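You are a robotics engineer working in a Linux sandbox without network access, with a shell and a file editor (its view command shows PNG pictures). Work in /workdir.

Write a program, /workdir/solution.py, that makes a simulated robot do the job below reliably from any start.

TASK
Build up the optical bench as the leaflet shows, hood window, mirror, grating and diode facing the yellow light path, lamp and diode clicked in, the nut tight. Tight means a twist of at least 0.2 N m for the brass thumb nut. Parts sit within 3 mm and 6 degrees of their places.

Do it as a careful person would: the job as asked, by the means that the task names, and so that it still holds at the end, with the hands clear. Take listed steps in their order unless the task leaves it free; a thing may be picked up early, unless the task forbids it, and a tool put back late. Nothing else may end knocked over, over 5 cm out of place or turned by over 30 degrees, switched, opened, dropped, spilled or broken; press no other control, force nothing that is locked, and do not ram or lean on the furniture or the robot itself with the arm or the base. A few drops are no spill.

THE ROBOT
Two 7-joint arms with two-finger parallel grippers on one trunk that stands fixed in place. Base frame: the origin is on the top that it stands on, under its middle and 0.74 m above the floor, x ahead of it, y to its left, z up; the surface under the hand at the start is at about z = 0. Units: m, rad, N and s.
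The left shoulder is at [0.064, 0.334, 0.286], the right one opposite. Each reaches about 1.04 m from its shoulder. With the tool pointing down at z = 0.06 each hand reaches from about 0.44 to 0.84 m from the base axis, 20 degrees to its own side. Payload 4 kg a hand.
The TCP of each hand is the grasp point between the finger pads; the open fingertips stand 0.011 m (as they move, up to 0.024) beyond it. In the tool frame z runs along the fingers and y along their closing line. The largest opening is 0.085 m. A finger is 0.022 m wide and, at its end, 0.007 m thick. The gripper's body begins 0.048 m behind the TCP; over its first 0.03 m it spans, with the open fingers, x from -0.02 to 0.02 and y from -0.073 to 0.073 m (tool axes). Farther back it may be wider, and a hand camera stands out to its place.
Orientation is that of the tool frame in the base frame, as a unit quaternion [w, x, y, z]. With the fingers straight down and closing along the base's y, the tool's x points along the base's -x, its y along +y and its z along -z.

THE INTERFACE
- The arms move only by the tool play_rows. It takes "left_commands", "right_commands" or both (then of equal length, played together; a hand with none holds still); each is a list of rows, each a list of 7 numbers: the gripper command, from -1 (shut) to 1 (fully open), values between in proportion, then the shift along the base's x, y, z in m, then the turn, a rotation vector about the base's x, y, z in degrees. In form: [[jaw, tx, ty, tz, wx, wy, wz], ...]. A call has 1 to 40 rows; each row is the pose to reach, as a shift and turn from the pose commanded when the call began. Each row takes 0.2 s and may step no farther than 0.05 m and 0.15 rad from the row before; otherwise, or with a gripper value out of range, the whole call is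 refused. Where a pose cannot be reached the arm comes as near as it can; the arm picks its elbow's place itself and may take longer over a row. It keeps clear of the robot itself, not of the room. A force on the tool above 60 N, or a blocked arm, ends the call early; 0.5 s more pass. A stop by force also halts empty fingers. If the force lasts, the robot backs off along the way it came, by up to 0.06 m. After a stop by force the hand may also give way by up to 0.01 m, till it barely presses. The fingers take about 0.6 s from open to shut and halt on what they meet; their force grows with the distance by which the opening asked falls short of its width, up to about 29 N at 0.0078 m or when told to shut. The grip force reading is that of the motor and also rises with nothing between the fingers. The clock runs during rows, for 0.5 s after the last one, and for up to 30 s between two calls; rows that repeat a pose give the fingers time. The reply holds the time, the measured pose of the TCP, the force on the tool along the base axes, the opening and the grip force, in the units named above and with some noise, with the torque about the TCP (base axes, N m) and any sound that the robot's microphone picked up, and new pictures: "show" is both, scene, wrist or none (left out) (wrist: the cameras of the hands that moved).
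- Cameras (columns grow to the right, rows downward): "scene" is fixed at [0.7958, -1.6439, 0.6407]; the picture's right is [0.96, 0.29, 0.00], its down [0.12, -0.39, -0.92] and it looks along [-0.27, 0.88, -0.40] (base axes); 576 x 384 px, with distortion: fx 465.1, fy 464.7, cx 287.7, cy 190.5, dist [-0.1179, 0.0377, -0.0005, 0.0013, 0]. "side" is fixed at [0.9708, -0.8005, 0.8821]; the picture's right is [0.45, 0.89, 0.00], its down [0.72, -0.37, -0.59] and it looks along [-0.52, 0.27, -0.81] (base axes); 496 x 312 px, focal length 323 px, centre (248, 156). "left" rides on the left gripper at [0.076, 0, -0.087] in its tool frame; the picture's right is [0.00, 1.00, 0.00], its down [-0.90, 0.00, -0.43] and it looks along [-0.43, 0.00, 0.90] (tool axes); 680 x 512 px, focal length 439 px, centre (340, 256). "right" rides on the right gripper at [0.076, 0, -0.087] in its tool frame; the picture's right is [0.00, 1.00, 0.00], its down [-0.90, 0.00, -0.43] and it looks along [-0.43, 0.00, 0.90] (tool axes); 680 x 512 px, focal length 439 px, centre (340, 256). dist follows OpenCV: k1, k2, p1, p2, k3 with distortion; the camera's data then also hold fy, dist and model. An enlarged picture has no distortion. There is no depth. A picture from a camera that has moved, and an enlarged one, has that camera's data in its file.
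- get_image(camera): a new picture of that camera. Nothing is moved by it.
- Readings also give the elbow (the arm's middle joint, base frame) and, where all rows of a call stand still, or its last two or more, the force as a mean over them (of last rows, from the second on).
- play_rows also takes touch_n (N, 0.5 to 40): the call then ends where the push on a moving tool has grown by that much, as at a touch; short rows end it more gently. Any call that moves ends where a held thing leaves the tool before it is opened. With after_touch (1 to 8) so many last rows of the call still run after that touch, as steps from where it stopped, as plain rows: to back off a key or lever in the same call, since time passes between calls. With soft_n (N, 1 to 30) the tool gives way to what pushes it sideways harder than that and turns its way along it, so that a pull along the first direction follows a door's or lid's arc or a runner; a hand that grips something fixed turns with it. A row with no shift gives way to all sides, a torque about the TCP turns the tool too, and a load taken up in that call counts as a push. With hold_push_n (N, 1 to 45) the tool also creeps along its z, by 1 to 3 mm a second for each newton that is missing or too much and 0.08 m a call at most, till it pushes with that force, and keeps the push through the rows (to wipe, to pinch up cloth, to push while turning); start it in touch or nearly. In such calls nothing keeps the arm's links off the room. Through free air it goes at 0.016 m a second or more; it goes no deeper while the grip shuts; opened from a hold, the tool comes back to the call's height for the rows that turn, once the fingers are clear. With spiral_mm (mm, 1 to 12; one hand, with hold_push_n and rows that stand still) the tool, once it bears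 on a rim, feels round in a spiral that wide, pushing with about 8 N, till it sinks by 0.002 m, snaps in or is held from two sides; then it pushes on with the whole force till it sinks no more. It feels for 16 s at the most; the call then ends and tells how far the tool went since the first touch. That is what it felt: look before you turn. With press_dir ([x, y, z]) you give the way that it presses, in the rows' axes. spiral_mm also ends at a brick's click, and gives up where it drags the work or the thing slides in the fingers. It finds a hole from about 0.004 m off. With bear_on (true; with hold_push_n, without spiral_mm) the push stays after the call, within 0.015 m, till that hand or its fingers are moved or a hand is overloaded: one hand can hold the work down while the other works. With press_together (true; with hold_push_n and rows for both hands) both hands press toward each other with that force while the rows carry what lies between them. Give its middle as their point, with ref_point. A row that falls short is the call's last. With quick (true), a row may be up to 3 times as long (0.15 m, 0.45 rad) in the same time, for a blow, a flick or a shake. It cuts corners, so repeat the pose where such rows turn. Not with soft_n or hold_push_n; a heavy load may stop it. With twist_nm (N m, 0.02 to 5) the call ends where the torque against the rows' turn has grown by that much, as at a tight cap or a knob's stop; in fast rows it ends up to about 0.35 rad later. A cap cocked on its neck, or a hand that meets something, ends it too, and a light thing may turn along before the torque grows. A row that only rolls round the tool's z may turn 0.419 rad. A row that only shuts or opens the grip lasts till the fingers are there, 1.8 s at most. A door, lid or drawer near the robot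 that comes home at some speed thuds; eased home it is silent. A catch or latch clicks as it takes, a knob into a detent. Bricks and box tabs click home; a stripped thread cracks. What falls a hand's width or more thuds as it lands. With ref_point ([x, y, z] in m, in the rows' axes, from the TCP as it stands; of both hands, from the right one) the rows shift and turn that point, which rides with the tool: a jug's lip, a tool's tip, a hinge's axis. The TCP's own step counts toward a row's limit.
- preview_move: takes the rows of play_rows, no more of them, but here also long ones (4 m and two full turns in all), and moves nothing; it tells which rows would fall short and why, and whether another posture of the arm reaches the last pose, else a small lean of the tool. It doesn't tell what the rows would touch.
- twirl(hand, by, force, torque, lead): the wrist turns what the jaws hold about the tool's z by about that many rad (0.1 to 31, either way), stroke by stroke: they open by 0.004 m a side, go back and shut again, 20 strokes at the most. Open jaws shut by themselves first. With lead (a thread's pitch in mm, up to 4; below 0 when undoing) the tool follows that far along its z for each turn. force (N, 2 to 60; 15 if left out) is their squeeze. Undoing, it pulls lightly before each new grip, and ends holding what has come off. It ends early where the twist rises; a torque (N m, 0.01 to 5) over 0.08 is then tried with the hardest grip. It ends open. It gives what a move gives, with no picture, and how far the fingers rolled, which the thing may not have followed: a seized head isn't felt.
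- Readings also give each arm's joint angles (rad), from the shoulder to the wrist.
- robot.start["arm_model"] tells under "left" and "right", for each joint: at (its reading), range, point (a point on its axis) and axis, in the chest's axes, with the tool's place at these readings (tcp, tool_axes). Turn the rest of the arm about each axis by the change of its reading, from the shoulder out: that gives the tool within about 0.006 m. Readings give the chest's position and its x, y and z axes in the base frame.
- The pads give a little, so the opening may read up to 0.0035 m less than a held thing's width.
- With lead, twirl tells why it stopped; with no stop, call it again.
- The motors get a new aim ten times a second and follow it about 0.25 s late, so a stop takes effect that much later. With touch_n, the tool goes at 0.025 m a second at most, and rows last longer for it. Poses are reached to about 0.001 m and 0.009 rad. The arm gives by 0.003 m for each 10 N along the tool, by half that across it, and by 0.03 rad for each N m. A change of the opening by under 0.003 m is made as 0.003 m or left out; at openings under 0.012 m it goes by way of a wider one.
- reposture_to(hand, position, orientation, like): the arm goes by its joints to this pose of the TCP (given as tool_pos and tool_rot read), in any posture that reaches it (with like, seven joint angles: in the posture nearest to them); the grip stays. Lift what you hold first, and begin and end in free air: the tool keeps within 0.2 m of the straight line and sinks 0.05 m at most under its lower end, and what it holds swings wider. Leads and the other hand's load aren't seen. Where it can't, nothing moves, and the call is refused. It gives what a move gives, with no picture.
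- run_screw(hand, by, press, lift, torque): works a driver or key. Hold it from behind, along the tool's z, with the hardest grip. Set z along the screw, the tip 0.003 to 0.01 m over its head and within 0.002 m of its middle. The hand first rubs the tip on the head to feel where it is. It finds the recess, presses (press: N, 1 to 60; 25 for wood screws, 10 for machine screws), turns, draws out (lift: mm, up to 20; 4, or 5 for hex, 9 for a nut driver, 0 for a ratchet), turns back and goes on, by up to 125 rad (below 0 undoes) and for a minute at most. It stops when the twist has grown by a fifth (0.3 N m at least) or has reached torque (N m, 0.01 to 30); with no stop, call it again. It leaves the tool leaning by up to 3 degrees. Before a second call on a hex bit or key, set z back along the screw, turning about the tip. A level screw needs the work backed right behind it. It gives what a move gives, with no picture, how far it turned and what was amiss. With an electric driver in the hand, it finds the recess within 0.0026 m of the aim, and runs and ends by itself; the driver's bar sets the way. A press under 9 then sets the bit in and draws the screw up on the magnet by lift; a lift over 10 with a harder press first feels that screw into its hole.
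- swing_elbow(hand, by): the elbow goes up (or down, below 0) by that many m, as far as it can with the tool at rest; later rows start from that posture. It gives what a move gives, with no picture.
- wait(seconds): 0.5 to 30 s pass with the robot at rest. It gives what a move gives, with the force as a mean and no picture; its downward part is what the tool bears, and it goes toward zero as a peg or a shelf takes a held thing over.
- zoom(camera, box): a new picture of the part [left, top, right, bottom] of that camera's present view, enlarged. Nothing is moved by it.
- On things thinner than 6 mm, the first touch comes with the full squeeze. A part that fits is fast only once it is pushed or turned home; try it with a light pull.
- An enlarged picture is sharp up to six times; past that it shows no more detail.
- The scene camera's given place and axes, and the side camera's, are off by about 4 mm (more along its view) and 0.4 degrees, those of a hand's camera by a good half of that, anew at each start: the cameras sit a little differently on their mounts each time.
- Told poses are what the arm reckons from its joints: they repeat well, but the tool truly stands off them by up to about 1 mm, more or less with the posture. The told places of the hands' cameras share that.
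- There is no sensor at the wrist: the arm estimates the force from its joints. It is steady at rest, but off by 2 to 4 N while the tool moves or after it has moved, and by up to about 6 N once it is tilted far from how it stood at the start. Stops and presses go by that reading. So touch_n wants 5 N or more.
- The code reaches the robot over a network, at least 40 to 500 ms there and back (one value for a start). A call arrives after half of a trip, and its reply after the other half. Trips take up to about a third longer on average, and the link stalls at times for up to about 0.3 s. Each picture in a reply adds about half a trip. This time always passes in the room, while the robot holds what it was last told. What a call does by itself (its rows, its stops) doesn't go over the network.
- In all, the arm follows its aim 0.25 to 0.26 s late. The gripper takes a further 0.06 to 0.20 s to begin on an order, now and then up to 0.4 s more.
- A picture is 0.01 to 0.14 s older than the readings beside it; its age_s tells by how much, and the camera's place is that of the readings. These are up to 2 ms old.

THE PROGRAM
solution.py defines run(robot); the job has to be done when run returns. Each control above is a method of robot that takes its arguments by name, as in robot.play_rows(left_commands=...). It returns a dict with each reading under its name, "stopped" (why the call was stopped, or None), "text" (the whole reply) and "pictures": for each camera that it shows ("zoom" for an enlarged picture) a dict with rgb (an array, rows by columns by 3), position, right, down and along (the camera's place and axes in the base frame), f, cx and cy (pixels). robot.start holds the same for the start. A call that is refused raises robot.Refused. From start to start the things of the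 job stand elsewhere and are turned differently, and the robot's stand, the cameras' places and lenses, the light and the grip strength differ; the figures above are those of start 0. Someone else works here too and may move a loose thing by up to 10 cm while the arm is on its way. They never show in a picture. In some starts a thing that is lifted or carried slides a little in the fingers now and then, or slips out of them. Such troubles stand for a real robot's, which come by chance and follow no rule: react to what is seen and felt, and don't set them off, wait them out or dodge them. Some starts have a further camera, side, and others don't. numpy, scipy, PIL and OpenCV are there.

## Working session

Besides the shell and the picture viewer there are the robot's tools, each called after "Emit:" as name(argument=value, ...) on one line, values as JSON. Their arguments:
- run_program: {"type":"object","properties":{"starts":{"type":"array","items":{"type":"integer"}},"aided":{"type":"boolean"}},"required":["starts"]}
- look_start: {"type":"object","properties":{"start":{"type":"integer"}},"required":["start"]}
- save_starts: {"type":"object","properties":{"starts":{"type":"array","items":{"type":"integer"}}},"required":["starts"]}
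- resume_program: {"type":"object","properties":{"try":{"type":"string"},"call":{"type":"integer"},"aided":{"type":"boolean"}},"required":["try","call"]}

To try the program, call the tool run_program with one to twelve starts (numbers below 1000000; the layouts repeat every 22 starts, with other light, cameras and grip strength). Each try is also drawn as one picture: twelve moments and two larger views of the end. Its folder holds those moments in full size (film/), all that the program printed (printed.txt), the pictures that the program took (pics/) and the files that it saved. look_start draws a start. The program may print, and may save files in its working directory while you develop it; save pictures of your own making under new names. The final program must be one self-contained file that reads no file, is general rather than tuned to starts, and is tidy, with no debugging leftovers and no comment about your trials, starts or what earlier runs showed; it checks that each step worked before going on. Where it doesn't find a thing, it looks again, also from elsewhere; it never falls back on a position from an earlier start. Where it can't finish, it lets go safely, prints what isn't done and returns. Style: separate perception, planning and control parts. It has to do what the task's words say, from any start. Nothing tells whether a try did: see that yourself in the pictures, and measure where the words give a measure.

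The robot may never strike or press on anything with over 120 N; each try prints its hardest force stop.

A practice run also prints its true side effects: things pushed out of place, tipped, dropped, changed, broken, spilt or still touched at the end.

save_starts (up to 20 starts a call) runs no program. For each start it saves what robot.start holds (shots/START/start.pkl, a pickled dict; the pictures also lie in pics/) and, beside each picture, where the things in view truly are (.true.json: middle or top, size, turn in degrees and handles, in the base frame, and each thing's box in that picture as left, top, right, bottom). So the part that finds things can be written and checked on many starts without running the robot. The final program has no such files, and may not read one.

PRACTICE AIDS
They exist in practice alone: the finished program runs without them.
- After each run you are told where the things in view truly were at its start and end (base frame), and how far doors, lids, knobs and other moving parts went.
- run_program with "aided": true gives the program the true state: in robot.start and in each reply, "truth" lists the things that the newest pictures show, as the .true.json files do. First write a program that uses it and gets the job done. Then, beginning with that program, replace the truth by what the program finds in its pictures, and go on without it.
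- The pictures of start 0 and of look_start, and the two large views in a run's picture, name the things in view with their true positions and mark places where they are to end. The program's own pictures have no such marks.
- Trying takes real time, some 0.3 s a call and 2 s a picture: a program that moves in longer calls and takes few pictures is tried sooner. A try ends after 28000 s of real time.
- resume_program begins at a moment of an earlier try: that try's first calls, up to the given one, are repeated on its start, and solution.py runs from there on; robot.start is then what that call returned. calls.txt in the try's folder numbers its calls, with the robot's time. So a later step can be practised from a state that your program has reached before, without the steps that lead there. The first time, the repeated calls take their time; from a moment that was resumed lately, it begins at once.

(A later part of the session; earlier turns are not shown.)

```bash
cd /workdir; cat > /tmp/t1.py <<'E'
import json,glob,pickle,numpy as np
names=["optical bench","red lens holder","brass slit plate","blue mirror holder","green grating holder","flow cell","lamp hood","diode board","deuterium lamp","brass thumb nut","lamp caddy"]
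for s in range(22):
    T={}
    for f in glob.glob(f'shots/{s}/pics/*.true.json'):
        for t in json.load(open(f))['things']: T[t['name']]=t
    d=pickle.load(open(f'shots/{s}/start.pkl','rb'))
    print('==',s,d['left_tool_pos'],d['right_tool_pos'],d['chest position'],list(d['pictures']), [n for n in T if n not in names])
    for n in names:
        if n in T:
            t=T[n]; print('   ',n.ljust(22),t['centre'],t['size'],t['yaw'],t['tilt'],t['foot_top_z'])
E
python3 /tmp/t1.py
```

```text
== 0 [0.3746, -0.0375, 0.2534] [0.3684, -0.4726, 0.3214] [0.0001, 0.0, 0.2859] ['scene', 'right', 'left', 'side'] ['scrap tray', 'pump leaflet', 'steel head block', 'wash housing', 'clamp bar']
    optical bench          [0.436, -0.565, 0.031] [0.23, 0.136, 0.062] -131.0 0 [0.0, 0.062]
    red lens holder        [0.202, -0.372, 0.02] [0.014, 0.03, 0.04] 30.0 0 [0.0, 0.04]
    brass slit plate       [0.358, -0.349, 0.028] [0.006, 0.032, 0.04] 37.0 0 [0.008, 0.048]
    blue mirror holder     [0.639, -0.631, 0.028] [0.015, 0.034, 0.04] -122.0 0 [0.008, 0.048]
    green grating holder   [0.655, -0.697, 0.028] [0.019, 0.034, 0.04] -136.0 0 [0.008, 0.048]
    flow cell              [0.741, -0.692, 0.025] [0.03, 0.053, 0.034] 47.0 0 [0.008, 0.042]
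    lamp hood              [0.289, -0.245, 0.041] [0.052, 0.046, 0.066] 131.0 0 [0.008, 0.074]
    diode board            [0.601, -0.595, 0.01] [0.014, 0.03, 0.044] 131.0 86 [0.0, 0.019]
    deuterium lamp         [0.369, -0.425, 0.012] [0.026, 0.026, 0.056] -26.0 94 [-0.008, 0.032]
    brass thumb nut        [0.599, -0.729, 0.009] [0.026, 0.026, 0.015] 22.0 11 [-0.002, 0.02]
    lamp caddy             [0.306, -0.332, 0.009] [0.17, 0.13, 0.018] -53.0 0 [0.0, 0.018]
== 1 [0.3743, -0.0393, 0.3427] [0.425, -0.6206, 0.2594] [-0.0001, 0.0002, 0.2858] ['scene', 'right', 'left', 'side'] ['pump leaflet', 'steel head block', 'wash housing', 'clamp bar', 'scrap tray']
    optical bench          [0.454, -0.655, 0.031] [0.23, 0.136, 0.062] -49.0 0 [0.0, 0.062]
    red lens holder        [0.273, -0.363, 0.02] [0.014, 0.03, 0.04] 96.0 0 [0.0, 0.04]
    brass slit plate       [0.421, -0.428, 0.028] [0.006, 0.032, 0.04] 45.0 0 [0.008, 0.048]
    blue mirror holder     [0.591, -0.715, 0.008] [0.015, 0.034, 0.04] 150.0 90 [0.0, 0.015]
    green grating holder   [0.7, -0.636, 0.02] [0.019, 0.034, 0.04] -165.0 0 [0.0, 0.04]
    flow cell              [0.756, -0.869, 0.017] [0.03, 0.053, 0.034] 136.0 0 [0.0, 0.034]
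    lamp hood              [0.317, -0.254, 0.021] [0.052, 0.046, 0.066] -152.0 86 [-0.015, 0.057]
    diode board            [0.68, -0.713, 0.016] [0.014, 0.03, 0.044] -121.0 90 [0.008, 0.023]
    deuterium lamp         [0.424, -0.359, 0.012] [0.026, 0.026, 0.056] -162.0 94 [-0.005, 0.029]
    brass thumb nut        [0.69, -0.796, 0.016] [0.026, 0.026, 0.015] -136.0 0 [0.008, 0.023]
    lamp caddy             [0.366, -0.419, 0.009] [0.17, 0.13, 0.018] -45.0 0 [0.0, 0.018]
== 2 [0.5362, -0.0881, 0.2623] [0.4557, -0.5984, 0.2544] [0.0001, 0.0, 0.2858] ['scene', 'right', 'left', 'side'] ['pump leaflet', 'scrap tray', 'optics leaflet', 'mirror caddy', 'wash housing']
    optical bench          [0.492, -0.586, 0.031] [0.23, 0.136, 0.062] 62.0 0 [0.0, 0.062]
    red lens holder        [0.327, -0.469, 0.028] [0.014, 0.03, 0.04] -92.0 0 [0.008, 0.048]
    brass slit plate       [0.406, -0.423, 0.028] [0.006, 0.032, 0.04] 51.0 0 [0.008, 0.048]
    blue mirror holder     [0.74, -0.675, 0.02] [0.015, 0.034, 0.04] -107.0 0 [0.0, 0.04]
    green grating holder   [0.651, -0.681, 0.024] [0.019, 0.034, 0.04] 47.0 16 [0.0, 0.048]
    flow cell              [0.821, -0.798, 0.022] [0.03, 0.053, 0.034] -158.0 14 [-0.002, 0.046]
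    lamp hood              [0.198, -0.316, 0.021] [0.052, 0.046, 0.066] -36.0 86 [-0.015, 0.057]
    diode board            [0.615, -0.774, 0.011] [0.014, 0.03, 0.044] -151.0 110 [-0.004, 0.025]
    deuterium lamp         [0.417, -0.369, 0.013] [0.026, 0.026, 0.056] -147.0 94 [-0.004, 0.029]
    brass thumb nut        [0.757, -0.851, 0.011] [0.026, 0.026, 0.015] -10.0 52 [-0.007, 0.029]
    lamp caddy             [0.351, -0.42, 0.009] [0.17, 0.13, 0.018] -39.0 0 [0.0, 0.018]
== 3 [0.4539, -0.0747, 0.3503] [0.3133, -0.4846, 0.2491] [-0.0, -0.0001, 0.2856] ['scene', 'right', 'left', 'side'] ['scrap tray', 'pump leaflet', 'optics leaflet']
    optical bench          [0.455, -0.546, 0.031] [0.23, 0.136, 0.062] -40.0 0 [0.0, 0.062]
    red lens holder        [0.385, -0.337, 0.02] [0.014, 0.03, 0.04] 27.0 0 [0.0, 0.04]
    brass slit plate       [0.321, -0.373, 0.028] [0.006, 0.032, 0.04] 31.0 0 [0.008, 0.048]
    blue mirror holder     [0.636, -0.571, 0.02] [0.015, 0.034, 0.04] 133.0 0 [0.0, 0.04]
    green grating holder   [0.639, -0.713, 0.028] [0.019, 0.034, 0.04] -133.0 0 [0.008, 0.048]
    flow cell              [0.689, -0.678, 0.025] [0.03, 0.053, 0.034] -47.0 0 [0.008, 0.042]
    lamp hood              [0.292, -0.27, 0.041] [0.052, 0.046, 0.066] -51.0 0 [0.008, 0.074]
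    diode board            [0.537, -0.724, 0.006] [0.014, 0.03, 0.044] -172.0 96 [-0.004, 0.015]
    deuterium lamp         [0.339, -0.309, 0.016] [0.026, 0.026, 0.056] 38.0 79 [-0.002, 0.035]
    brass thumb nut        [0.786, -0.688, 0.008] [0.026, 0.026, 0.015] -153.0 180 [0.0, 0.015]
    lamp caddy             [0.27, -0.351, 0.009] [0.17, 0.13, 0.018] -59.0 0 [0.0, 0.018]
== 4 [0.3688, -0.0731, 0.3438] [0.4274, -0.6409, 0.2568] [0.0, -0.0, 0.2858] ['scene', 'right', 'left', 'side'] ['mirror caddy', 'scrap tray', 'pump leaflet', 'optics leaflet', 'steel head block']
    optical bench          [0.437, -0.55, 0.031] [0.23, 0.136, 0.062] 43.0 0 [0.0, 0.062]
    red lens holder        [0.323, -0.413, 0.028] [0.014, 0.03, 0.04] 61.0 0 [0.008, 0.048]
    brass slit plate       [0.338, -0.385, 0.028] [0.006, 0.032, 0.04] 55.0 0 [0.008, 0.048]
    blue mirror holder     [0.74, -0.738, 0.02] [0.015, 0.034, 0.04] 99.0 0 [0.0, 0.04]
    green grating holder   [0.523, -0.684, 0.028] [0.019, 0.034, 0.04] 133.0 0 [0.008, 0.048]
    flow cell              [0.626, -0.7, 0.025] [0.03, 0.053, 0.034] -36.0 0 [0.008, 0.042]
    lamp hood              [0.342, -0.223, 0.033] [0.052, 0.046, 0.066] 59.0 180 [0.0, 0.066]
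    diode board            [0.667, -0.737, 0.014] [0.014, 0.03, 0.044] -93.0 96 [0.004, 0.023]
    deuterium lamp         [0.205, -0.364, 0.021] [0.026, 0.026, 0.056] -18.0 94 [0.006, 0.035]
    brass thumb nut        [0.631, -0.565, 0.008] [0.026, 0.026, 0.015] -149.0 0 [0.0, 0.015]
    lamp caddy             [0.283, -0.385, 0.009] [0.17, 0.13, 0.018] -35.0 0 [0.0, 0.018]
== 5 [0.3731, -0.0494, 0.2504] [0.4467, -0.5464, 0.3005] [-0.0001, -0.0001, 0.2858] ['scene', 'right', 'left', 'side'] ['scrap tray', 'pump leaflet', 'steel head block', 'wash housing', 'optics leaflet', 'clamp bar']
    optical bench          [0.42, -0.566, 0.031] [0.23, 0.136, 0.062] -35.0 0 [0.0, 0.062]
    red lens holder        [0.378, -0.298, 0.007] [0.014, 0.03, 0.04] -33.0 90 [0.0, 0.014]
    brass slit plate       [0.333, -0.334, 0.028] [0.006, 0.032, 0.04] 53.0 0 [0.008, 0.048]
    blue mirror holder     [0.609, -0.583, 0.024] [0.015, 0.034, 0.04] -105.0 16 [0.0, 0.048]
    green grating holder   [0.562, -0.755, 0.01] [0.019, 0.034, 0.04] 30.0 90 [0.0, 0.019]
    flow cell              [0.751, -0.683, 0.022] [0.03, 0.053, 0.034] 18.0 25 [0.0, 0.043]
    lamp hood              [0.168, -0.489, 0.033] [0.052, 0.046, 0.066] -31.0 180 [0.0, 0.066]
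    diode board            [0.682, -0.611, 0.009] [0.014, 0.03, 0.044] 84.0 84 [0.0, 0.019]
    deuterium lamp         [0.188, -0.311, 0.021] [0.026, 0.026, 0.056] 48.0 94 [0.006, 0.035]
    brass thumb nut        [0.643, -0.81, 0.008] [0.026, 0.026, 0.015] -105.0 0 [0.0, 0.015]
== 6 [0.5431, -0.024, 0.2945] [0.4081, -0.4758, 0.3504] [0.0001, -0.0, 0.2859] ['scene', 'right', 'left', 'side'] ['pump leaflet', 'scrap tray', 'optics leaflet']
    optical bench          [0.476, -0.534, 0.031] [0.23, 0.136, 0.062] 29.0 0 [0.0, 0.062]
    red lens holder        [0.259, -0.431, 0.02] [0.014, 0.03, 0.04] -162.0 0 [0.0, 0.04]
    brass slit plate       [0.35, -0.357, 0.028] [0.006, 0.032, 0.04] 45.0 0 [0.008, 0.048]
    blue mirror holder     [0.667, -0.61, 0.028] [0.015, 0.034, 0.04] -25.0 0 [0.008, 0.048]
    green grating holder   [0.61, -0.562, 0.01] [0.019, 0.034, 0.04] 118.0 90 [0.0, 0.019]
    flow cell              [0.672, -0.66, 0.025] [0.03, 0.053, 0.034] -53.0 0 [0.008, 0.042]
    lamp hood              [0.425, -0.361, 0.033] [0.052, 0.046, 0.066] -149.0 0 [0.0, 0.066]
    diode board            [0.727, -0.672, 0.012] [0.014, 0.03, 0.044] 21.0 100 [-0.003, 0.027]
    deuterium lamp         [0.34, -0.274, 0.017] [0.026, 0.026, 0.056] 39.0 105 [-0.003, 0.036]
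    brass thumb nut        [0.551, -0.679, 0.011] [0.026, 0.026, 0.015] -116.0 49 [-0.006, 0.028]
    lamp caddy             [0.296, -0.348, 0.009] [0.17, 0.13, 0.018] -45.0 0 [0.0, 0.018]
== 7 [0.5411, -0.0456, 0.303] [0.4515, -0.5559, 0.2458] [-0.0001, -0.0001, 0.2857] ['scene', 'right', 'left', 'side'] ['pump leaflet', 'scrap tray', 'optics leaflet', 'wash housing', 'mirror caddy']
    optical bench          [0.477, -0.624, 0.031] [0.23, 0.136, 0.062] -49.0 0 [0.0, 0.062]
    red lens holder        [0.246, -0.36, 0.007] [0.014, 0.03, 0.04] -160.0 90 [0.0, 0.014]
    brass slit plate       [0.397, -0.451, 0.028] [0.006, 0.032, 0.04] 45.0 0 [0.008, 0.048]
    blue mirror holder     [0.597, -0.736, 0.02] [0.015, 0.034, 0.04] -162.0 0 [0.0, 0.04]
    green grating holder   [0.67, -0.672, 0.02] [0.019, 0.034, 0.04] -51.0 0 [0.0, 0.04]
    flow cell              [0.824, -0.792, 0.017] [0.03, 0.053, 0.034] 2.0 0 [0.0, 0.034]
    lamp hood              [0.371, -0.289, 0.021] [0.052, 0.046, 0.066] -44.0 86 [-0.01, 0.052]
    diode board            [0.691, -0.845, 0.016] [0.014, 0.03, 0.044] -124.0 88 [0.008, 0.024]
    deuterium lamp         [0.412, -0.422, 0.021] [0.026, 0.026, 0.056] 133.0 94 [0.006, 0.035]
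    brass thumb nut        [0.725, -0.767, 0.012] [0.026, 0.026, 0.015] -3.0 63 [-0.007, 0.032]
    lamp caddy             [0.343, -0.442, 0.009] [0.17, 0.13, 0.018] -45.0 0 [0.0, 0.018]
== 8 [0.4516, -0.0866, 0.2784] [0.4321, -0.5075, 0.3217] [0.0001, -0.0001, 0.2859] ['scene', 'right', 'left', 'side'] ['scrap tray', 'optics leaflet', 'pump leaflet', 'mirror caddy', 'steel head block']
    optical bench          [0.484, -0.515, 0.031] [0.23, 0.136, 0.062] -51.0 0 [0.0, 0.062]
    red lens holder        [0.182, -0.342, 0.02] [0.014, 0.03, 0.04] -80.0 0 [0.0, 0.04]
    brass slit plate       [0.372, -0.317, 0.028] [0.006, 0.032, 0.04] 38.0 0 [0.008, 0.048]
    blue mirror holder     [0.705, -0.761, 0.01] [0.015, 0.034, 0.04] 132.0 95 [-0.002, 0.021]
    green grating holder   [0.583, -0.665, 0.028] [0.019, 0.034, 0.04] -138.0 0 [0.008, 0.048]
    flow cell              [0.674, -0.664, 0.025] [0.03, 0.053, 0.034] -48.0 0 [0.008, 0.042]
    lamp hood              [0.3, -0.232, 0.041] [0.052, 0.046, 0.066] -13.0 0 [0.008, 0.074]
    diode board            [0.641, -0.582, 0.012] [0.014, 0.03, 0.044] 38.0 78 [0.0, 0.023]
    deuterium lamp         [0.265, -0.441, 0.013] [0.026, 0.026, 0.056] 44.0 94 [-0.005, 0.03]
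    brass thumb nut        [0.686, -0.792, 0.008] [0.026, 0.026, 0.015] 60.0 0 [0.0, 0.015]
    lamp caddy             [0.319, -0.301, 0.009] [0.17, 0.13, 0.018] -52.0 0 [0.0, 0.018]
== 9 [0.541, -0.049, 0.3002] [0.4254, -0.6016, 0.306] [-0.0001, -0.0, 0.2859] ['scene', 'right', 'left', 'side'] ['pump leaflet', 'scrap tray', 'optics leaflet', 'wash housing', 'steel head block']
    optical bench          [0.495, -0.647, 0.031] [0.23, 0.136, 0.062] -122.0 0 [0.0, 0.062]
    red lens holder        [0.383, -0.546, 0.02] [0.014, 0.03, 0.04] -56.0 0 [0.0, 0.04]
    brass slit plate       [0.421, -0.428, 0.028] [0.006, 0.032, 0.04] 45.0 0 [0.008, 0.048]
    blue mirror holder     [0.677, -0.69, 0.028] [0.015, 0.034, 0.04] -5.0 0 [0.008, 0.048]
    green grating holder   [0.596, -0.766, 0.02] [0.019, 0.034, 0.04] -94.0 0 [0.0, 0.04]
    flow cell              [0.742, -0.738, 0.025] [0.03, 0.053, 0.034] -61.0 0 [0.008, 0.042]
    lamp hood              [0.341, -0.329, 0.041] [0.052, 0.046, 0.066] 180.0 0 [0.008, 0.074]
    diode board            [0.765, -0.832, 0.01] [0.014, 0.03, 0.044] -65.0 96 [-0.004, 0.023]
    deuterium lamp         [0.444, -0.351, 0.012] [0.026, 0.026, 0.056] -4.0 94 [-0.005, 0.029]
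    brass thumb nut        [0.676, -0.841, 0.011] [0.026, 0.026, 0.015] -95.0 50 [-0.008, 0.03]
    lamp caddy             [0.366, -0.419, 0.009] [0.17, 0.13, 0.018] -45.0 0 [0.0, 0.018]
== 10 [0.372, -0.0555, 0.3279] [0.4736, -0.5151, 0.3389] [0.0001, -0.0001, 0.2858] ['scene', 'right', 'left', 'side'] ['pump leaflet', 'steel head block', 'wash housing', 'scrap tray', 'clamp bar']
    optical bench          [0.537, -0.601, 0.031] [0.23, 0.136, 0.062] -152.0 0 [0.0, 0.062]
    red lens holder        [0.441, -0.491, 0.02] [0.014, 0.03, 0.04] 0.0 0 [0.0, 0.04]
    brass slit plate       [0.424, -0.395, 0.028] [0.006, 0.032, 0.04] 54.0 0 [0.008, 0.048]
    blue mirror holder     [0.666, -0.713, 0.028] [0.015, 0.034, 0.04] 65.0 0 [0.008, 0.048]
    green grating holder   [0.615, -0.797, 0.01] [0.019, 0.034, 0.04] 78.0 90 [0.0, 0.019]
    flow cell              [0.833, -0.774, 0.017] [0.03, 0.053, 0.034] 37.0 0 [0.0, 0.034]
    lamp hood              [0.318, -0.319, 0.041] [0.052, 0.046, 0.066] -172.0 0 [0.008, 0.074]
    diode board            [0.742, -0.874, 0.009] [0.014, 0.03, 0.044] -45.0 90 [0.0, 0.019]
    deuterium lamp         [0.26, -0.416, 0.017] [0.026, 0.026, 0.056] -88.0 106 [-0.005, 0.039]
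    brass thumb nut        [0.685, -0.663, 0.011] [0.026, 0.026, 0.015] -55.0 52 [-0.005, 0.027]
    lamp caddy             [0.369, -0.394, 0.009] [0.17, 0.13, 0.018] -36.0 0 [0.0, 0.018]
== 11 [0.4528, -0.0799, 0.316] [0.4955, -0.5818, 0.2755] [-0.0001, 0.0001, 0.2857] ['scene', 'right', 'left', 'side'] ['scrap tray', 'mirror caddy', 'optics leaflet', 'pump leaflet', 'manifold lid']
    optical bench          [0.485, -0.549, 0.031] [0.23, 0.136, 0.062] -125.0 0 [0.0, 0.062]
    red lens holder        [0.373, -0.307, 0.02] [0.014, 0.03, 0.04] 166.0 0 [0.0, 0.04]
    brass slit plate       [0.326, -0.345, 0.028] [0.006, 0.032, 0.04] 51.0 0 [0.008, 0.048]
    blue mirror holder     [0.75, -0.732, 0.02] [0.015, 0.034, 0.04] 146.0 0 [0.0, 0.04]
    green grating holder   [0.538, -0.657, 0.02] [0.019, 0.034, 0.04] 141.0 0 [0.0, 0.04]
    flow cell              [0.672, -0.676, 0.025] [0.03, 0.053, 0.034] -45.0 0 [0.008, 0.042]
    lamp hood              [0.304, -0.262, 0.033] [0.052, 0.046, 0.066] -122.0 0 [0.0, 0.066]
    diode board            [0.671, -0.594, 0.006] [0.014, 0.03, 0.044] -90.0 96 [-0.004, 0.015]
    deuterium lamp         [0.243, -0.402, 0.019] [0.026, 0.026, 0.056] -22.0 90 [0.004, 0.034]
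    brass thumb nut        [0.649, -0.812, 0.008] [0.026, 0.026, 0.015] -137.0 0 [0.0, 0.015]
    lamp caddy             [0.271, -0.342, 0.009] [0.17, 0.13, 0.018] -39.0 0 [0.0, 0.018]
== 12 [0.5428, -0.0261, 0.2809] [0.3935, -0.5937, 0.2955] [0.0, -0.0001, 0.2858] ['scene', 'right', 'left', 'side'] ['scrap tray', 'pump leaflet', 'optics leaflet', 'mirror caddy']
    optical bench          [0.46, -0.555, 0.031] [0.23, 0.136, 0.062] -125.0 0 [0.0, 0.062]
    red lens holder        [0.289, -0.459, 0.02] [0.014, 0.03, 0.04] 106.0 0 [0.0, 0.04]
    brass slit plate       [0.35, -0.357, 0.028] [0.006, 0.032, 0.04] 45.0 0 [0.008, 0.048]
    blue mirror holder     [0.521, -0.673, 0.02] [0.015, 0.034, 0.04] 179.0 0 [0.0, 0.04]
    green grating holder   [0.583, -0.762, 0.024] [0.019, 0.034, 0.04] 146.0 15 [0.0, 0.047]
    flow cell              [0.674, -0.684, 0.025] [0.03, 0.053, 0.034] -47.0 0 [0.008, 0.042]
    lamp hood              [0.339, -0.208, 0.029] [0.052, 0.046, 0.066] -19.0 66 [-0.016, 0.074]
    diode board            [0.598, -0.652, 0.014] [0.014, 0.03, 0.044] 127.0 97 [0.004, 0.023]
    deuterium lamp         [0.357, -0.288, 0.012] [0.026, 0.026, 0.056] 69.0 94 [-0.005, 0.029]
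    brass thumb nut        [0.768, -0.701, 0.008] [0.026, 0.026, 0.015] 135.0 0 [0.0, 0.015]
    lamp caddy             [0.296, -0.348, 0.009] [0.17, 0.13, 0.018] -45.0 0 [0.0, 0.018]
== 13 [0.4345, 0.4518, 0.3329] [0.3747, 0.0277, 0.2611] [-0.0002, 0.0001, 0.2858] ['scene', 'right', 'left', 'side'] ['manifold tank', 'manifold lid', 'tube rack', 'manifold leaflet', 'mirror caddy', 'optics leaflet']
    optical bench          [0.464, 0.534, 0.031] [0.23, 0.136, 0.062] 53.0 0 [0.0, 0.062]
    red lens holder        [0.581, 0.744, 0.02] [0.014, 0.03, 0.04] 149.0 0 [0.0, 0.04]
    brass slit plate       [0.674, 0.617, 0.028] [0.006, 0.032, 0.04] -40.0 0 [0.008, 0.048]
    blue mirror holder     [0.404, 0.341, 0.028] [0.015, 0.034, 0.04] -154.0 0 [0.008, 0.048]
    green grating holder   [0.291, 0.225, 0.02] [0.019, 0.034, 0.04] 79.0 0 [0.0, 0.04]
    flow cell              [0.345, 0.321, 0.025] [0.03, 0.053, 0.034] -137.0 0 [0.008, 0.042]
    lamp hood              [0.768, 0.809, 0.021] [0.052, 0.046, 0.066] 136.0 86 [-0.01, 0.052]
    diode board            [0.169, 0.361, 0.006] [0.014, 0.03, 0.044] -2.0 96 [-0.004, 0.015]
    deuterium lamp         [0.651, 0.684, 0.02] [0.026, 0.026, 0.056] 26.0 94 [0.0, 0.04]
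    brass thumb nut        [0.247, 0.41, 0.008] [0.026, 0.026, 0.015] 62.0 0 [0.0, 0.015]
== 14 [0.3759, -0.0158, 0.3388] [0.4173, -0.6384, 0.3392] [-0.0001, 0.0, 0.2858] ['scene', 'right', 'left', 'side'] ['pump leaflet', 'scrap tray', 'mirror caddy', 'steel head block', 'wash housing', 'optics leaflet']
    optical bench          [0.404, -0.554, 0.031] [0.23, 0.136, 0.062] -120.0 0 [0.0, 0.062]
    red lens holder        [0.361, -0.383, 0.028] [0.014, 0.03, 0.04] -146.0 0 [0.008, 0.048]
    brass slit plate       [0.365, -0.339, 0.028] [0.006, 0.032, 0.04] 40.0 0 [0.008, 0.048]
    blue mirror holder     [0.686, -0.794, 0.02] [0.015, 0.034, 0.04] -39.0 0 [0.0, 0.04]
    green grating holder   [0.531, -0.737, 0.01] [0.019, 0.034, 0.04] -180.0 90 [0.0, 0.019]
    flow cell              [0.724, -0.712, 0.025] [0.03, 0.053, 0.034] 41.0 0 [0.008, 0.042]
    lamp hood              [0.297, -0.24, 0.041] [0.052, 0.046, 0.066] 137.0 0 [0.008, 0.074]
    diode board            [0.695, -0.633, 0.01] [0.014, 0.03, 0.044] 45.0 87 [0.0, 0.019]
    deuterium lamp         [0.258, -0.403, 0.012] [0.026, 0.026, 0.056] -92.0 94 [-0.008, 0.032]
    brass thumb nut        [0.601, -0.589, 0.008] [0.026, 0.026, 0.015] 104.0 0 [0.0, 0.015]
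== 15 [0.3764, -0.0073, 0.3506] [0.062, -0.6763, 0.3518] [-0.0, 0.0, 0.2857] ['scene', 'right', 'left', 'side'] ['scrap tray', 'mirror caddy', 'pump leaflet', 'steel head block', 'worn seal']
    optical bench          [0.2, -0.391, 0.031] [0.23, 0.136, 0.062] -83.0 0 [0.0, 0.062]
    red lens holder        [0.229, -0.237, 0.028] [0.014, 0.03, 0.04] 63.0 0 [0.008, 0.048]
    brass slit plate       [0.204, -0.207, 0.028] [0.006, 0.032, 0.04] -1.0 0 [0.008, 0.048]
    blue mirror holder     [0.214, -0.591, 0.028] [0.015, 0.034, 0.04] 174.0 0 [0.008, 0.048]
    green grating holder   [0.185, -0.776, 0.01] [0.019, 0.034, 0.04] -113.0 90 [0.0, 0.019]
    flow cell              [0.212, -0.651, 0.025] [0.03, 0.053, 0.034] -96.0 0 [0.008, 0.042]
    lamp hood              [0.162, 0.012, 0.025] [0.052, 0.046, 0.066] -77.0 100 [-0.007, 0.058]
    diode board            [0.081, -0.717, 0.006] [0.014, 0.03, 0.044] 77.0 96 [-0.004, 0.015]
    deuterium lamp         [0.299, -0.212, 0.013] [0.026, 0.026, 0.056] 155.0 94 [-0.004, 0.029]
    brass thumb nut        [0.158, -0.545, 0.011] [0.026, 0.026, 0.015] 142.0 51 [-0.008, 0.03]
    lamp caddy             [0.173, -0.161, 0.009] [0.17, 0.13, 0.018] -91.0 0 [0.0, 0.018]
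== 16 [0.4355, 0.6135, 0.2914] [0.3762, 0.0103, 0.3079] [0.0001, -0.0, 0.2857] ['scene', 'right', 'left', 'side'] ['manifold tank', 'manifold lid', 'manifold leaflet', 'tube rack', 'optics leaflet']
    optical bench          [0.431, 0.571, 0.031] [0.23, 0.136, 0.062] 147.0 0 [0.0, 0.062]
    red lens holder        [0.532, 0.671, 0.02] [0.014, 0.03, 0.04] -135.0 0 [0.0, 0.04]
    brass slit plate       [0.697, 0.637, 0.028] [0.006, 0.032, 0.04] -21.0 0 [0.008, 0.048]
    blue mirror holder     [0.285, 0.457, 0.02] [0.015, 0.034, 0.04] 111.0 0 [0.0, 0.04]
    green grating holder   [0.212, 0.384, 0.02] [0.019, 0.034, 0.04] 42.0 0 [0.0, 0.04]
    flow cell              [0.408, 0.339, 0.02] [0.03, 0.053, 0.034] -134.0 13 [-0.002, 0.043]
    lamp hood              [0.642, 0.579, 0.033] [0.052, 0.046, 0.066] -171.0 0 [0.0, 0.066]
    diode board            [0.267, 0.244, 0.01] [0.014, 0.03, 0.044] -134.0 90 [0.0, 0.019]
    deuterium lamp         [0.615, 0.748, 0.016] [0.026, 0.026, 0.056] 97.0 80 [-0.004, 0.036]
    brass thumb nut        [0.357, 0.298, 0.008] [0.026, 0.026, 0.015] 129.0 0 [0.0, 0.015]
    lamp caddy             [0.683, 0.69, 0.009] [0.17, 0.13, 0.018] -111.0 0 [0.0, 0.018]
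== 17 [0.3746, -0.0389, 0.3362] [0.4081, -0.4759, 0.3046] [0.0, 0.0001, 0.2858] ['scene', 'right', 'left', 'side'] ['optics leaflet', 'scrap tray', 'pump leaflet', 'steel head block', 'wash housing']
    optical bench          [0.448, -0.593, 0.031] [0.23, 0.136, 0.062] -124.0 0 [0.0, 0.062]
    red lens holder        [0.35, -0.392, 0.028] [0.014, 0.03, 0.04] 58.0 0 [0.008, 0.048]
    brass slit plate       [0.363, -0.363, 0.028] [0.006, 0.032, 0.04] 68.0 0 [0.008, 0.048]
    blue mirror holder     [0.533, -0.704, 0.02] [0.015, 0.034, 0.04] 96.0 0 [0.0, 0.04]
    green grating holder   [0.597, -0.658, 0.028] [0.019, 0.034, 0.04] -141.0 0 [0.008, 0.048]
    flow cell              [0.75, -0.708, 0.025] [0.03, 0.053, 0.034] -113.0 0 [0.008, 0.042]
    lamp hood              [0.234, -0.383, 0.041] [0.052, 0.046, 0.066] -74.0 0 [0.008, 0.074]
    diode board            [0.707, -0.647, 0.017] [0.014, 0.03, 0.044] -141.0 86 [0.008, 0.025]
    deuterium lamp         [0.342, -0.301, 0.017] [0.026, 0.026, 0.056] 22.0 106 [-0.005, 0.039]
    brass thumb nut        [0.611, -0.718, 0.016] [0.026, 0.026, 0.015] 49.0 0 [0.008, 0.023]
    lamp caddy             [0.309, -0.376, 0.009] [0.17, 0.13, 0.018] -22.0 0 [0.0, 0.018]
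== 18 [0.5434, -0.0089, 0.3389] [0.4173, -0.6448, 0.264] [-0.0001, 0.0002, 0.2859] ['scene', 'right', 'left', 'side'] ['pump leaflet', 'mirror caddy', 'scrap tray', 'optics leaflet', 'wash housing']
    optical bench          [0.551, -0.609, 0.031] [0.23, 0.136, 0.062] -144.0 0 [0.0, 0.062]
    red lens holder        [0.365, -0.28, 0.015] [0.014, 0.03, 0.04] -41.0 90 [0.0, 0.03]
    brass slit plate       [0.437, -0.397, 0.028] [0.006, 0.032, 0.04] 57.0 0 [0.008, 0.048]
    blue mirror holder     [0.622, -0.726, 0.028] [0.015, 0.034, 0.04] 18.0 0 [0.008, 0.048]
    green grating holder   [0.693, -0.653, 0.02] [0.019, 0.034, 0.04] 47.0 0 [0.0, 0.04]
    flow cell              [0.765, -0.779, 0.021] [0.03, 0.053, 0.034] -12.0 12 [-0.002, 0.044]
    lamp hood              [0.341, -0.375, 0.041] [0.052, 0.046, 0.066] -44.0 0 [0.008, 0.074]
    diode board            [0.793, -0.821, 0.006] [0.014, 0.03, 0.044] 177.0 96 [-0.004, 0.015]
    deuterium lamp         [0.3, -0.442, 0.016] [0.026, 0.026, 0.056] -81.0 79 [-0.004, 0.037]
    brass thumb nut        [0.656, -0.813, 0.016] [0.026, 0.026, 0.015] 89.0 0 [0.008, 0.023]
    lamp caddy             [0.382, -0.4, 0.009] [0.17, 0.13, 0.018] -33.0 0 [0.0, 0.018]
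== 19 [0.3743, -0.0345, 0.2607] [0.3546, -0.5401, 0.3512] [-0.0001, 0.0, 0.2857] ['scene', 'right', 'left', 'side'] ['scrap tray', 'pump leaflet', 'steel head block', 'wash housing', 'clamp bar', 'dark parts board']
    optical bench          [0.465, -0.545, 0.031] [0.23, 0.136, 0.062] -110.0 0 [0.0, 0.062]
    red lens holder        [0.252, -0.401, 0.028] [0.014, 0.03, 0.04] -83.0 0 [0.008, 0.048]
    brass slit plate       [0.348, -0.353, 0.028] [0.006, 0.032, 0.04] 51.0 0 [0.008, 0.048]
    blue mirror holder     [0.599, -0.763, 0.02] [0.015, 0.034, 0.04] 43.0 0 [0.0, 0.04]
    green grating holder   [0.642, -0.577, 0.024] [0.019, 0.034, 0.04] -53.0 16 [0.0, 0.048]
    flow cell              [0.758, -0.723, 0.022] [0.03, 0.053, 0.034] 33.0 11 [0.0, 0.044]
    lamp hood              [0.32, -0.175, 0.024] [0.052, 0.046, 0.066] 46.0 86 [-0.011, 0.058]
    diode board            [0.682, -0.621, 0.01] [0.014, 0.03, 0.044] 55.0 96 [-0.004, 0.023]
    deuterium lamp         [0.395, -0.473, 0.013] [0.026, 0.026, 0.056] 157.0 94 [-0.007, 0.032]
    brass thumb nut        [0.67, -0.811, 0.008] [0.026, 0.026, 0.015] -140.0 0 [0.0, 0.015]
== 20 [0.5423, -0.0246, 0.2974] [0.3778, -0.5859, 0.3208] [-0.0, 0.0, 0.2859] ['scene', 'right', 'left', 'side'] ['pump leaflet', 'scrap tray', 'optics leaflet', 'wash housing']
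    optical bench          [0.447, -0.623, 0.031] [0.23, 0.136, 0.062] 135.0 0 [0.0, 0.062]
    red lens holder        [0.211, -0.343, 0.007] [0.014, 0.03, 0.04] -105.0 90 [0.0, 0.014]
    brass slit plate       [0.387, -0.4, 0.028] [0.006, 0.032, 0.04] 33.0 0 [0.008, 0.048]
    blue mirror holder     [0.649, -0.777, 0.028] [0.015, 0.034, 0.04] -160.0 0 [0.008, 0.048]
    green grating holder   [0.612, -0.624, 0.017] [0.019, 0.034, 0.04] 45.0 90 [0.0, 0.034]
    flow cell              [0.772, -0.791, 0.021] [0.03, 0.053, 0.034] -155.0 11 [-0.002, 0.043]
    lamp hood              [0.34, -0.336, 0.041] [0.052, 0.046, 0.066] -147.0 0 [0.008, 0.074]
    diode board            [0.592, -0.756, 0.01] [0.014, 0.03, 0.044] -114.0 96 [-0.004, 0.023]
    deuterium lamp         [0.286, -0.29, 0.016] [0.026, 0.026, 0.056] 161.0 105 [-0.005, 0.038]
    brass thumb nut        [0.682, -0.63, 0.009] [0.026, 0.026, 0.015] -41.0 11 [-0.001, 0.019]
    lamp caddy             [0.336, -0.38, 0.009] [0.17, 0.13, 0.018] -57.0 0 [0.0, 0.018]
== 21 [0.5427, -0.0251, 0.3199] [0.3999, -0.5469, 0.3394] [0.0, -0.0001, 0.2858] ['scene', 'right', 'left', 'side'] ['pump leaflet', 'scrap tray', 'optics leaflet']
    optical bench          [0.458, -0.562, 0.031] [0.23, 0.136, 0.062] -161.0 0 [0.0, 0.062]
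    red lens holder        [0.292, -0.456, 0.02] [0.014, 0.03, 0.04] 98.0 0 [0.0, 0.04]
    brass slit plate       [0.369, -0.315, 0.028] [0.006, 0.032, 0.04] 50.0 0 [0.008, 0.048]
    blue mirror holder     [0.689, -0.786, 0.028] [0.015, 0.034, 0.04] -70.0 0 [0.008, 0.048]
    green grating holder   [0.541, -0.703, 0.02] [0.019, 0.034, 0.04] -39.0 0 [0.0, 0.04]
    flow cell              [0.687, -0.686, 0.025] [0.03, 0.053, 0.034] -47.0 0 [0.008, 0.042]
    lamp hood              [0.305, -0.267, 0.041] [0.052, 0.046, 0.066] -130.0 0 [0.008, 0.074]
    diode board            [0.709, -0.73, 0.014] [0.014, 0.03, 0.044] -146.0 96 [0.004, 0.023]
    deuterium lamp         [0.38, -0.359, 0.019] [0.026, 0.026, 0.056] 33.0 90 [0.001, 0.037]
    brass thumb nut        [0.61, -0.78, 0.008] [0.026, 0.026, 0.015] -127.0 0 [0.0, 0.015]
    lamp caddy             [0.314, -0.31, 0.009] [0.17, 0.13, 0.018] -40.0 0 [0.0, 0.018]
```

```bash
cd /workdir; cat > /tmp/t2.py <<'E'
import cv2,numpy as np
for cam,sz in (('side',(496,312)),('right',(500,376)),('scene',(500,333))):
  for part in range(2):
    ims=[]
    for s in range(part*12,part*12+12):
        im=cv2.imread(f'shots/{s}/pics/000_{cam}.png')
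        if im is None: im=np.zeros((10,10,3),np.uint8)
        im=cv2.resize(im,sz,interpolation=cv2.INTER_AREA)
        cv2.putText(im,str(s),(5,25),0,0.8,(0,255,255),2)
        ims.append(im)
    cv2.imwrite(f'/tmp/m_{cam}{part}.png',np.vstack([np.hstack(ims[i*4:i*4+4]) for i in range(3)]))
E
python3 /tmp/t2.py
```

```text
[ WARN:0@0.185] global loadsave.cpp:275 findDecoder imread_('shots/22/pics/000_side.png'): can't open/read file: check file path/integrity
[ WARN:0@0.186] global loadsave.cpp:275 findDecoder imread_('shots/23/pics/000_side.png'): can't open/read file: check file path/integrity
[ WARN:0@0.574] global loadsave.cpp:275 findDecoder imread_('shots/22/pics/000_right.png'): can't open/read file: check file path/integrity
[ WARN:0@0.574] global loadsave.cpp:275 findDecoder imread_('shots/23/pics/000_right.png'): can't open/read file: check file path/integrity
[ WARN:0@0.886] global loadsave.cpp:275 findDecoder imread_('shots/22/pics/000_scene.png'): can't open/read file: check file path/integrity
[ WARN:0@0.886] global loadsave.cpp:275 findDecoder imread_('shots/23/pics/000_scene.png'): can't open/read file: check file path/integrity
```

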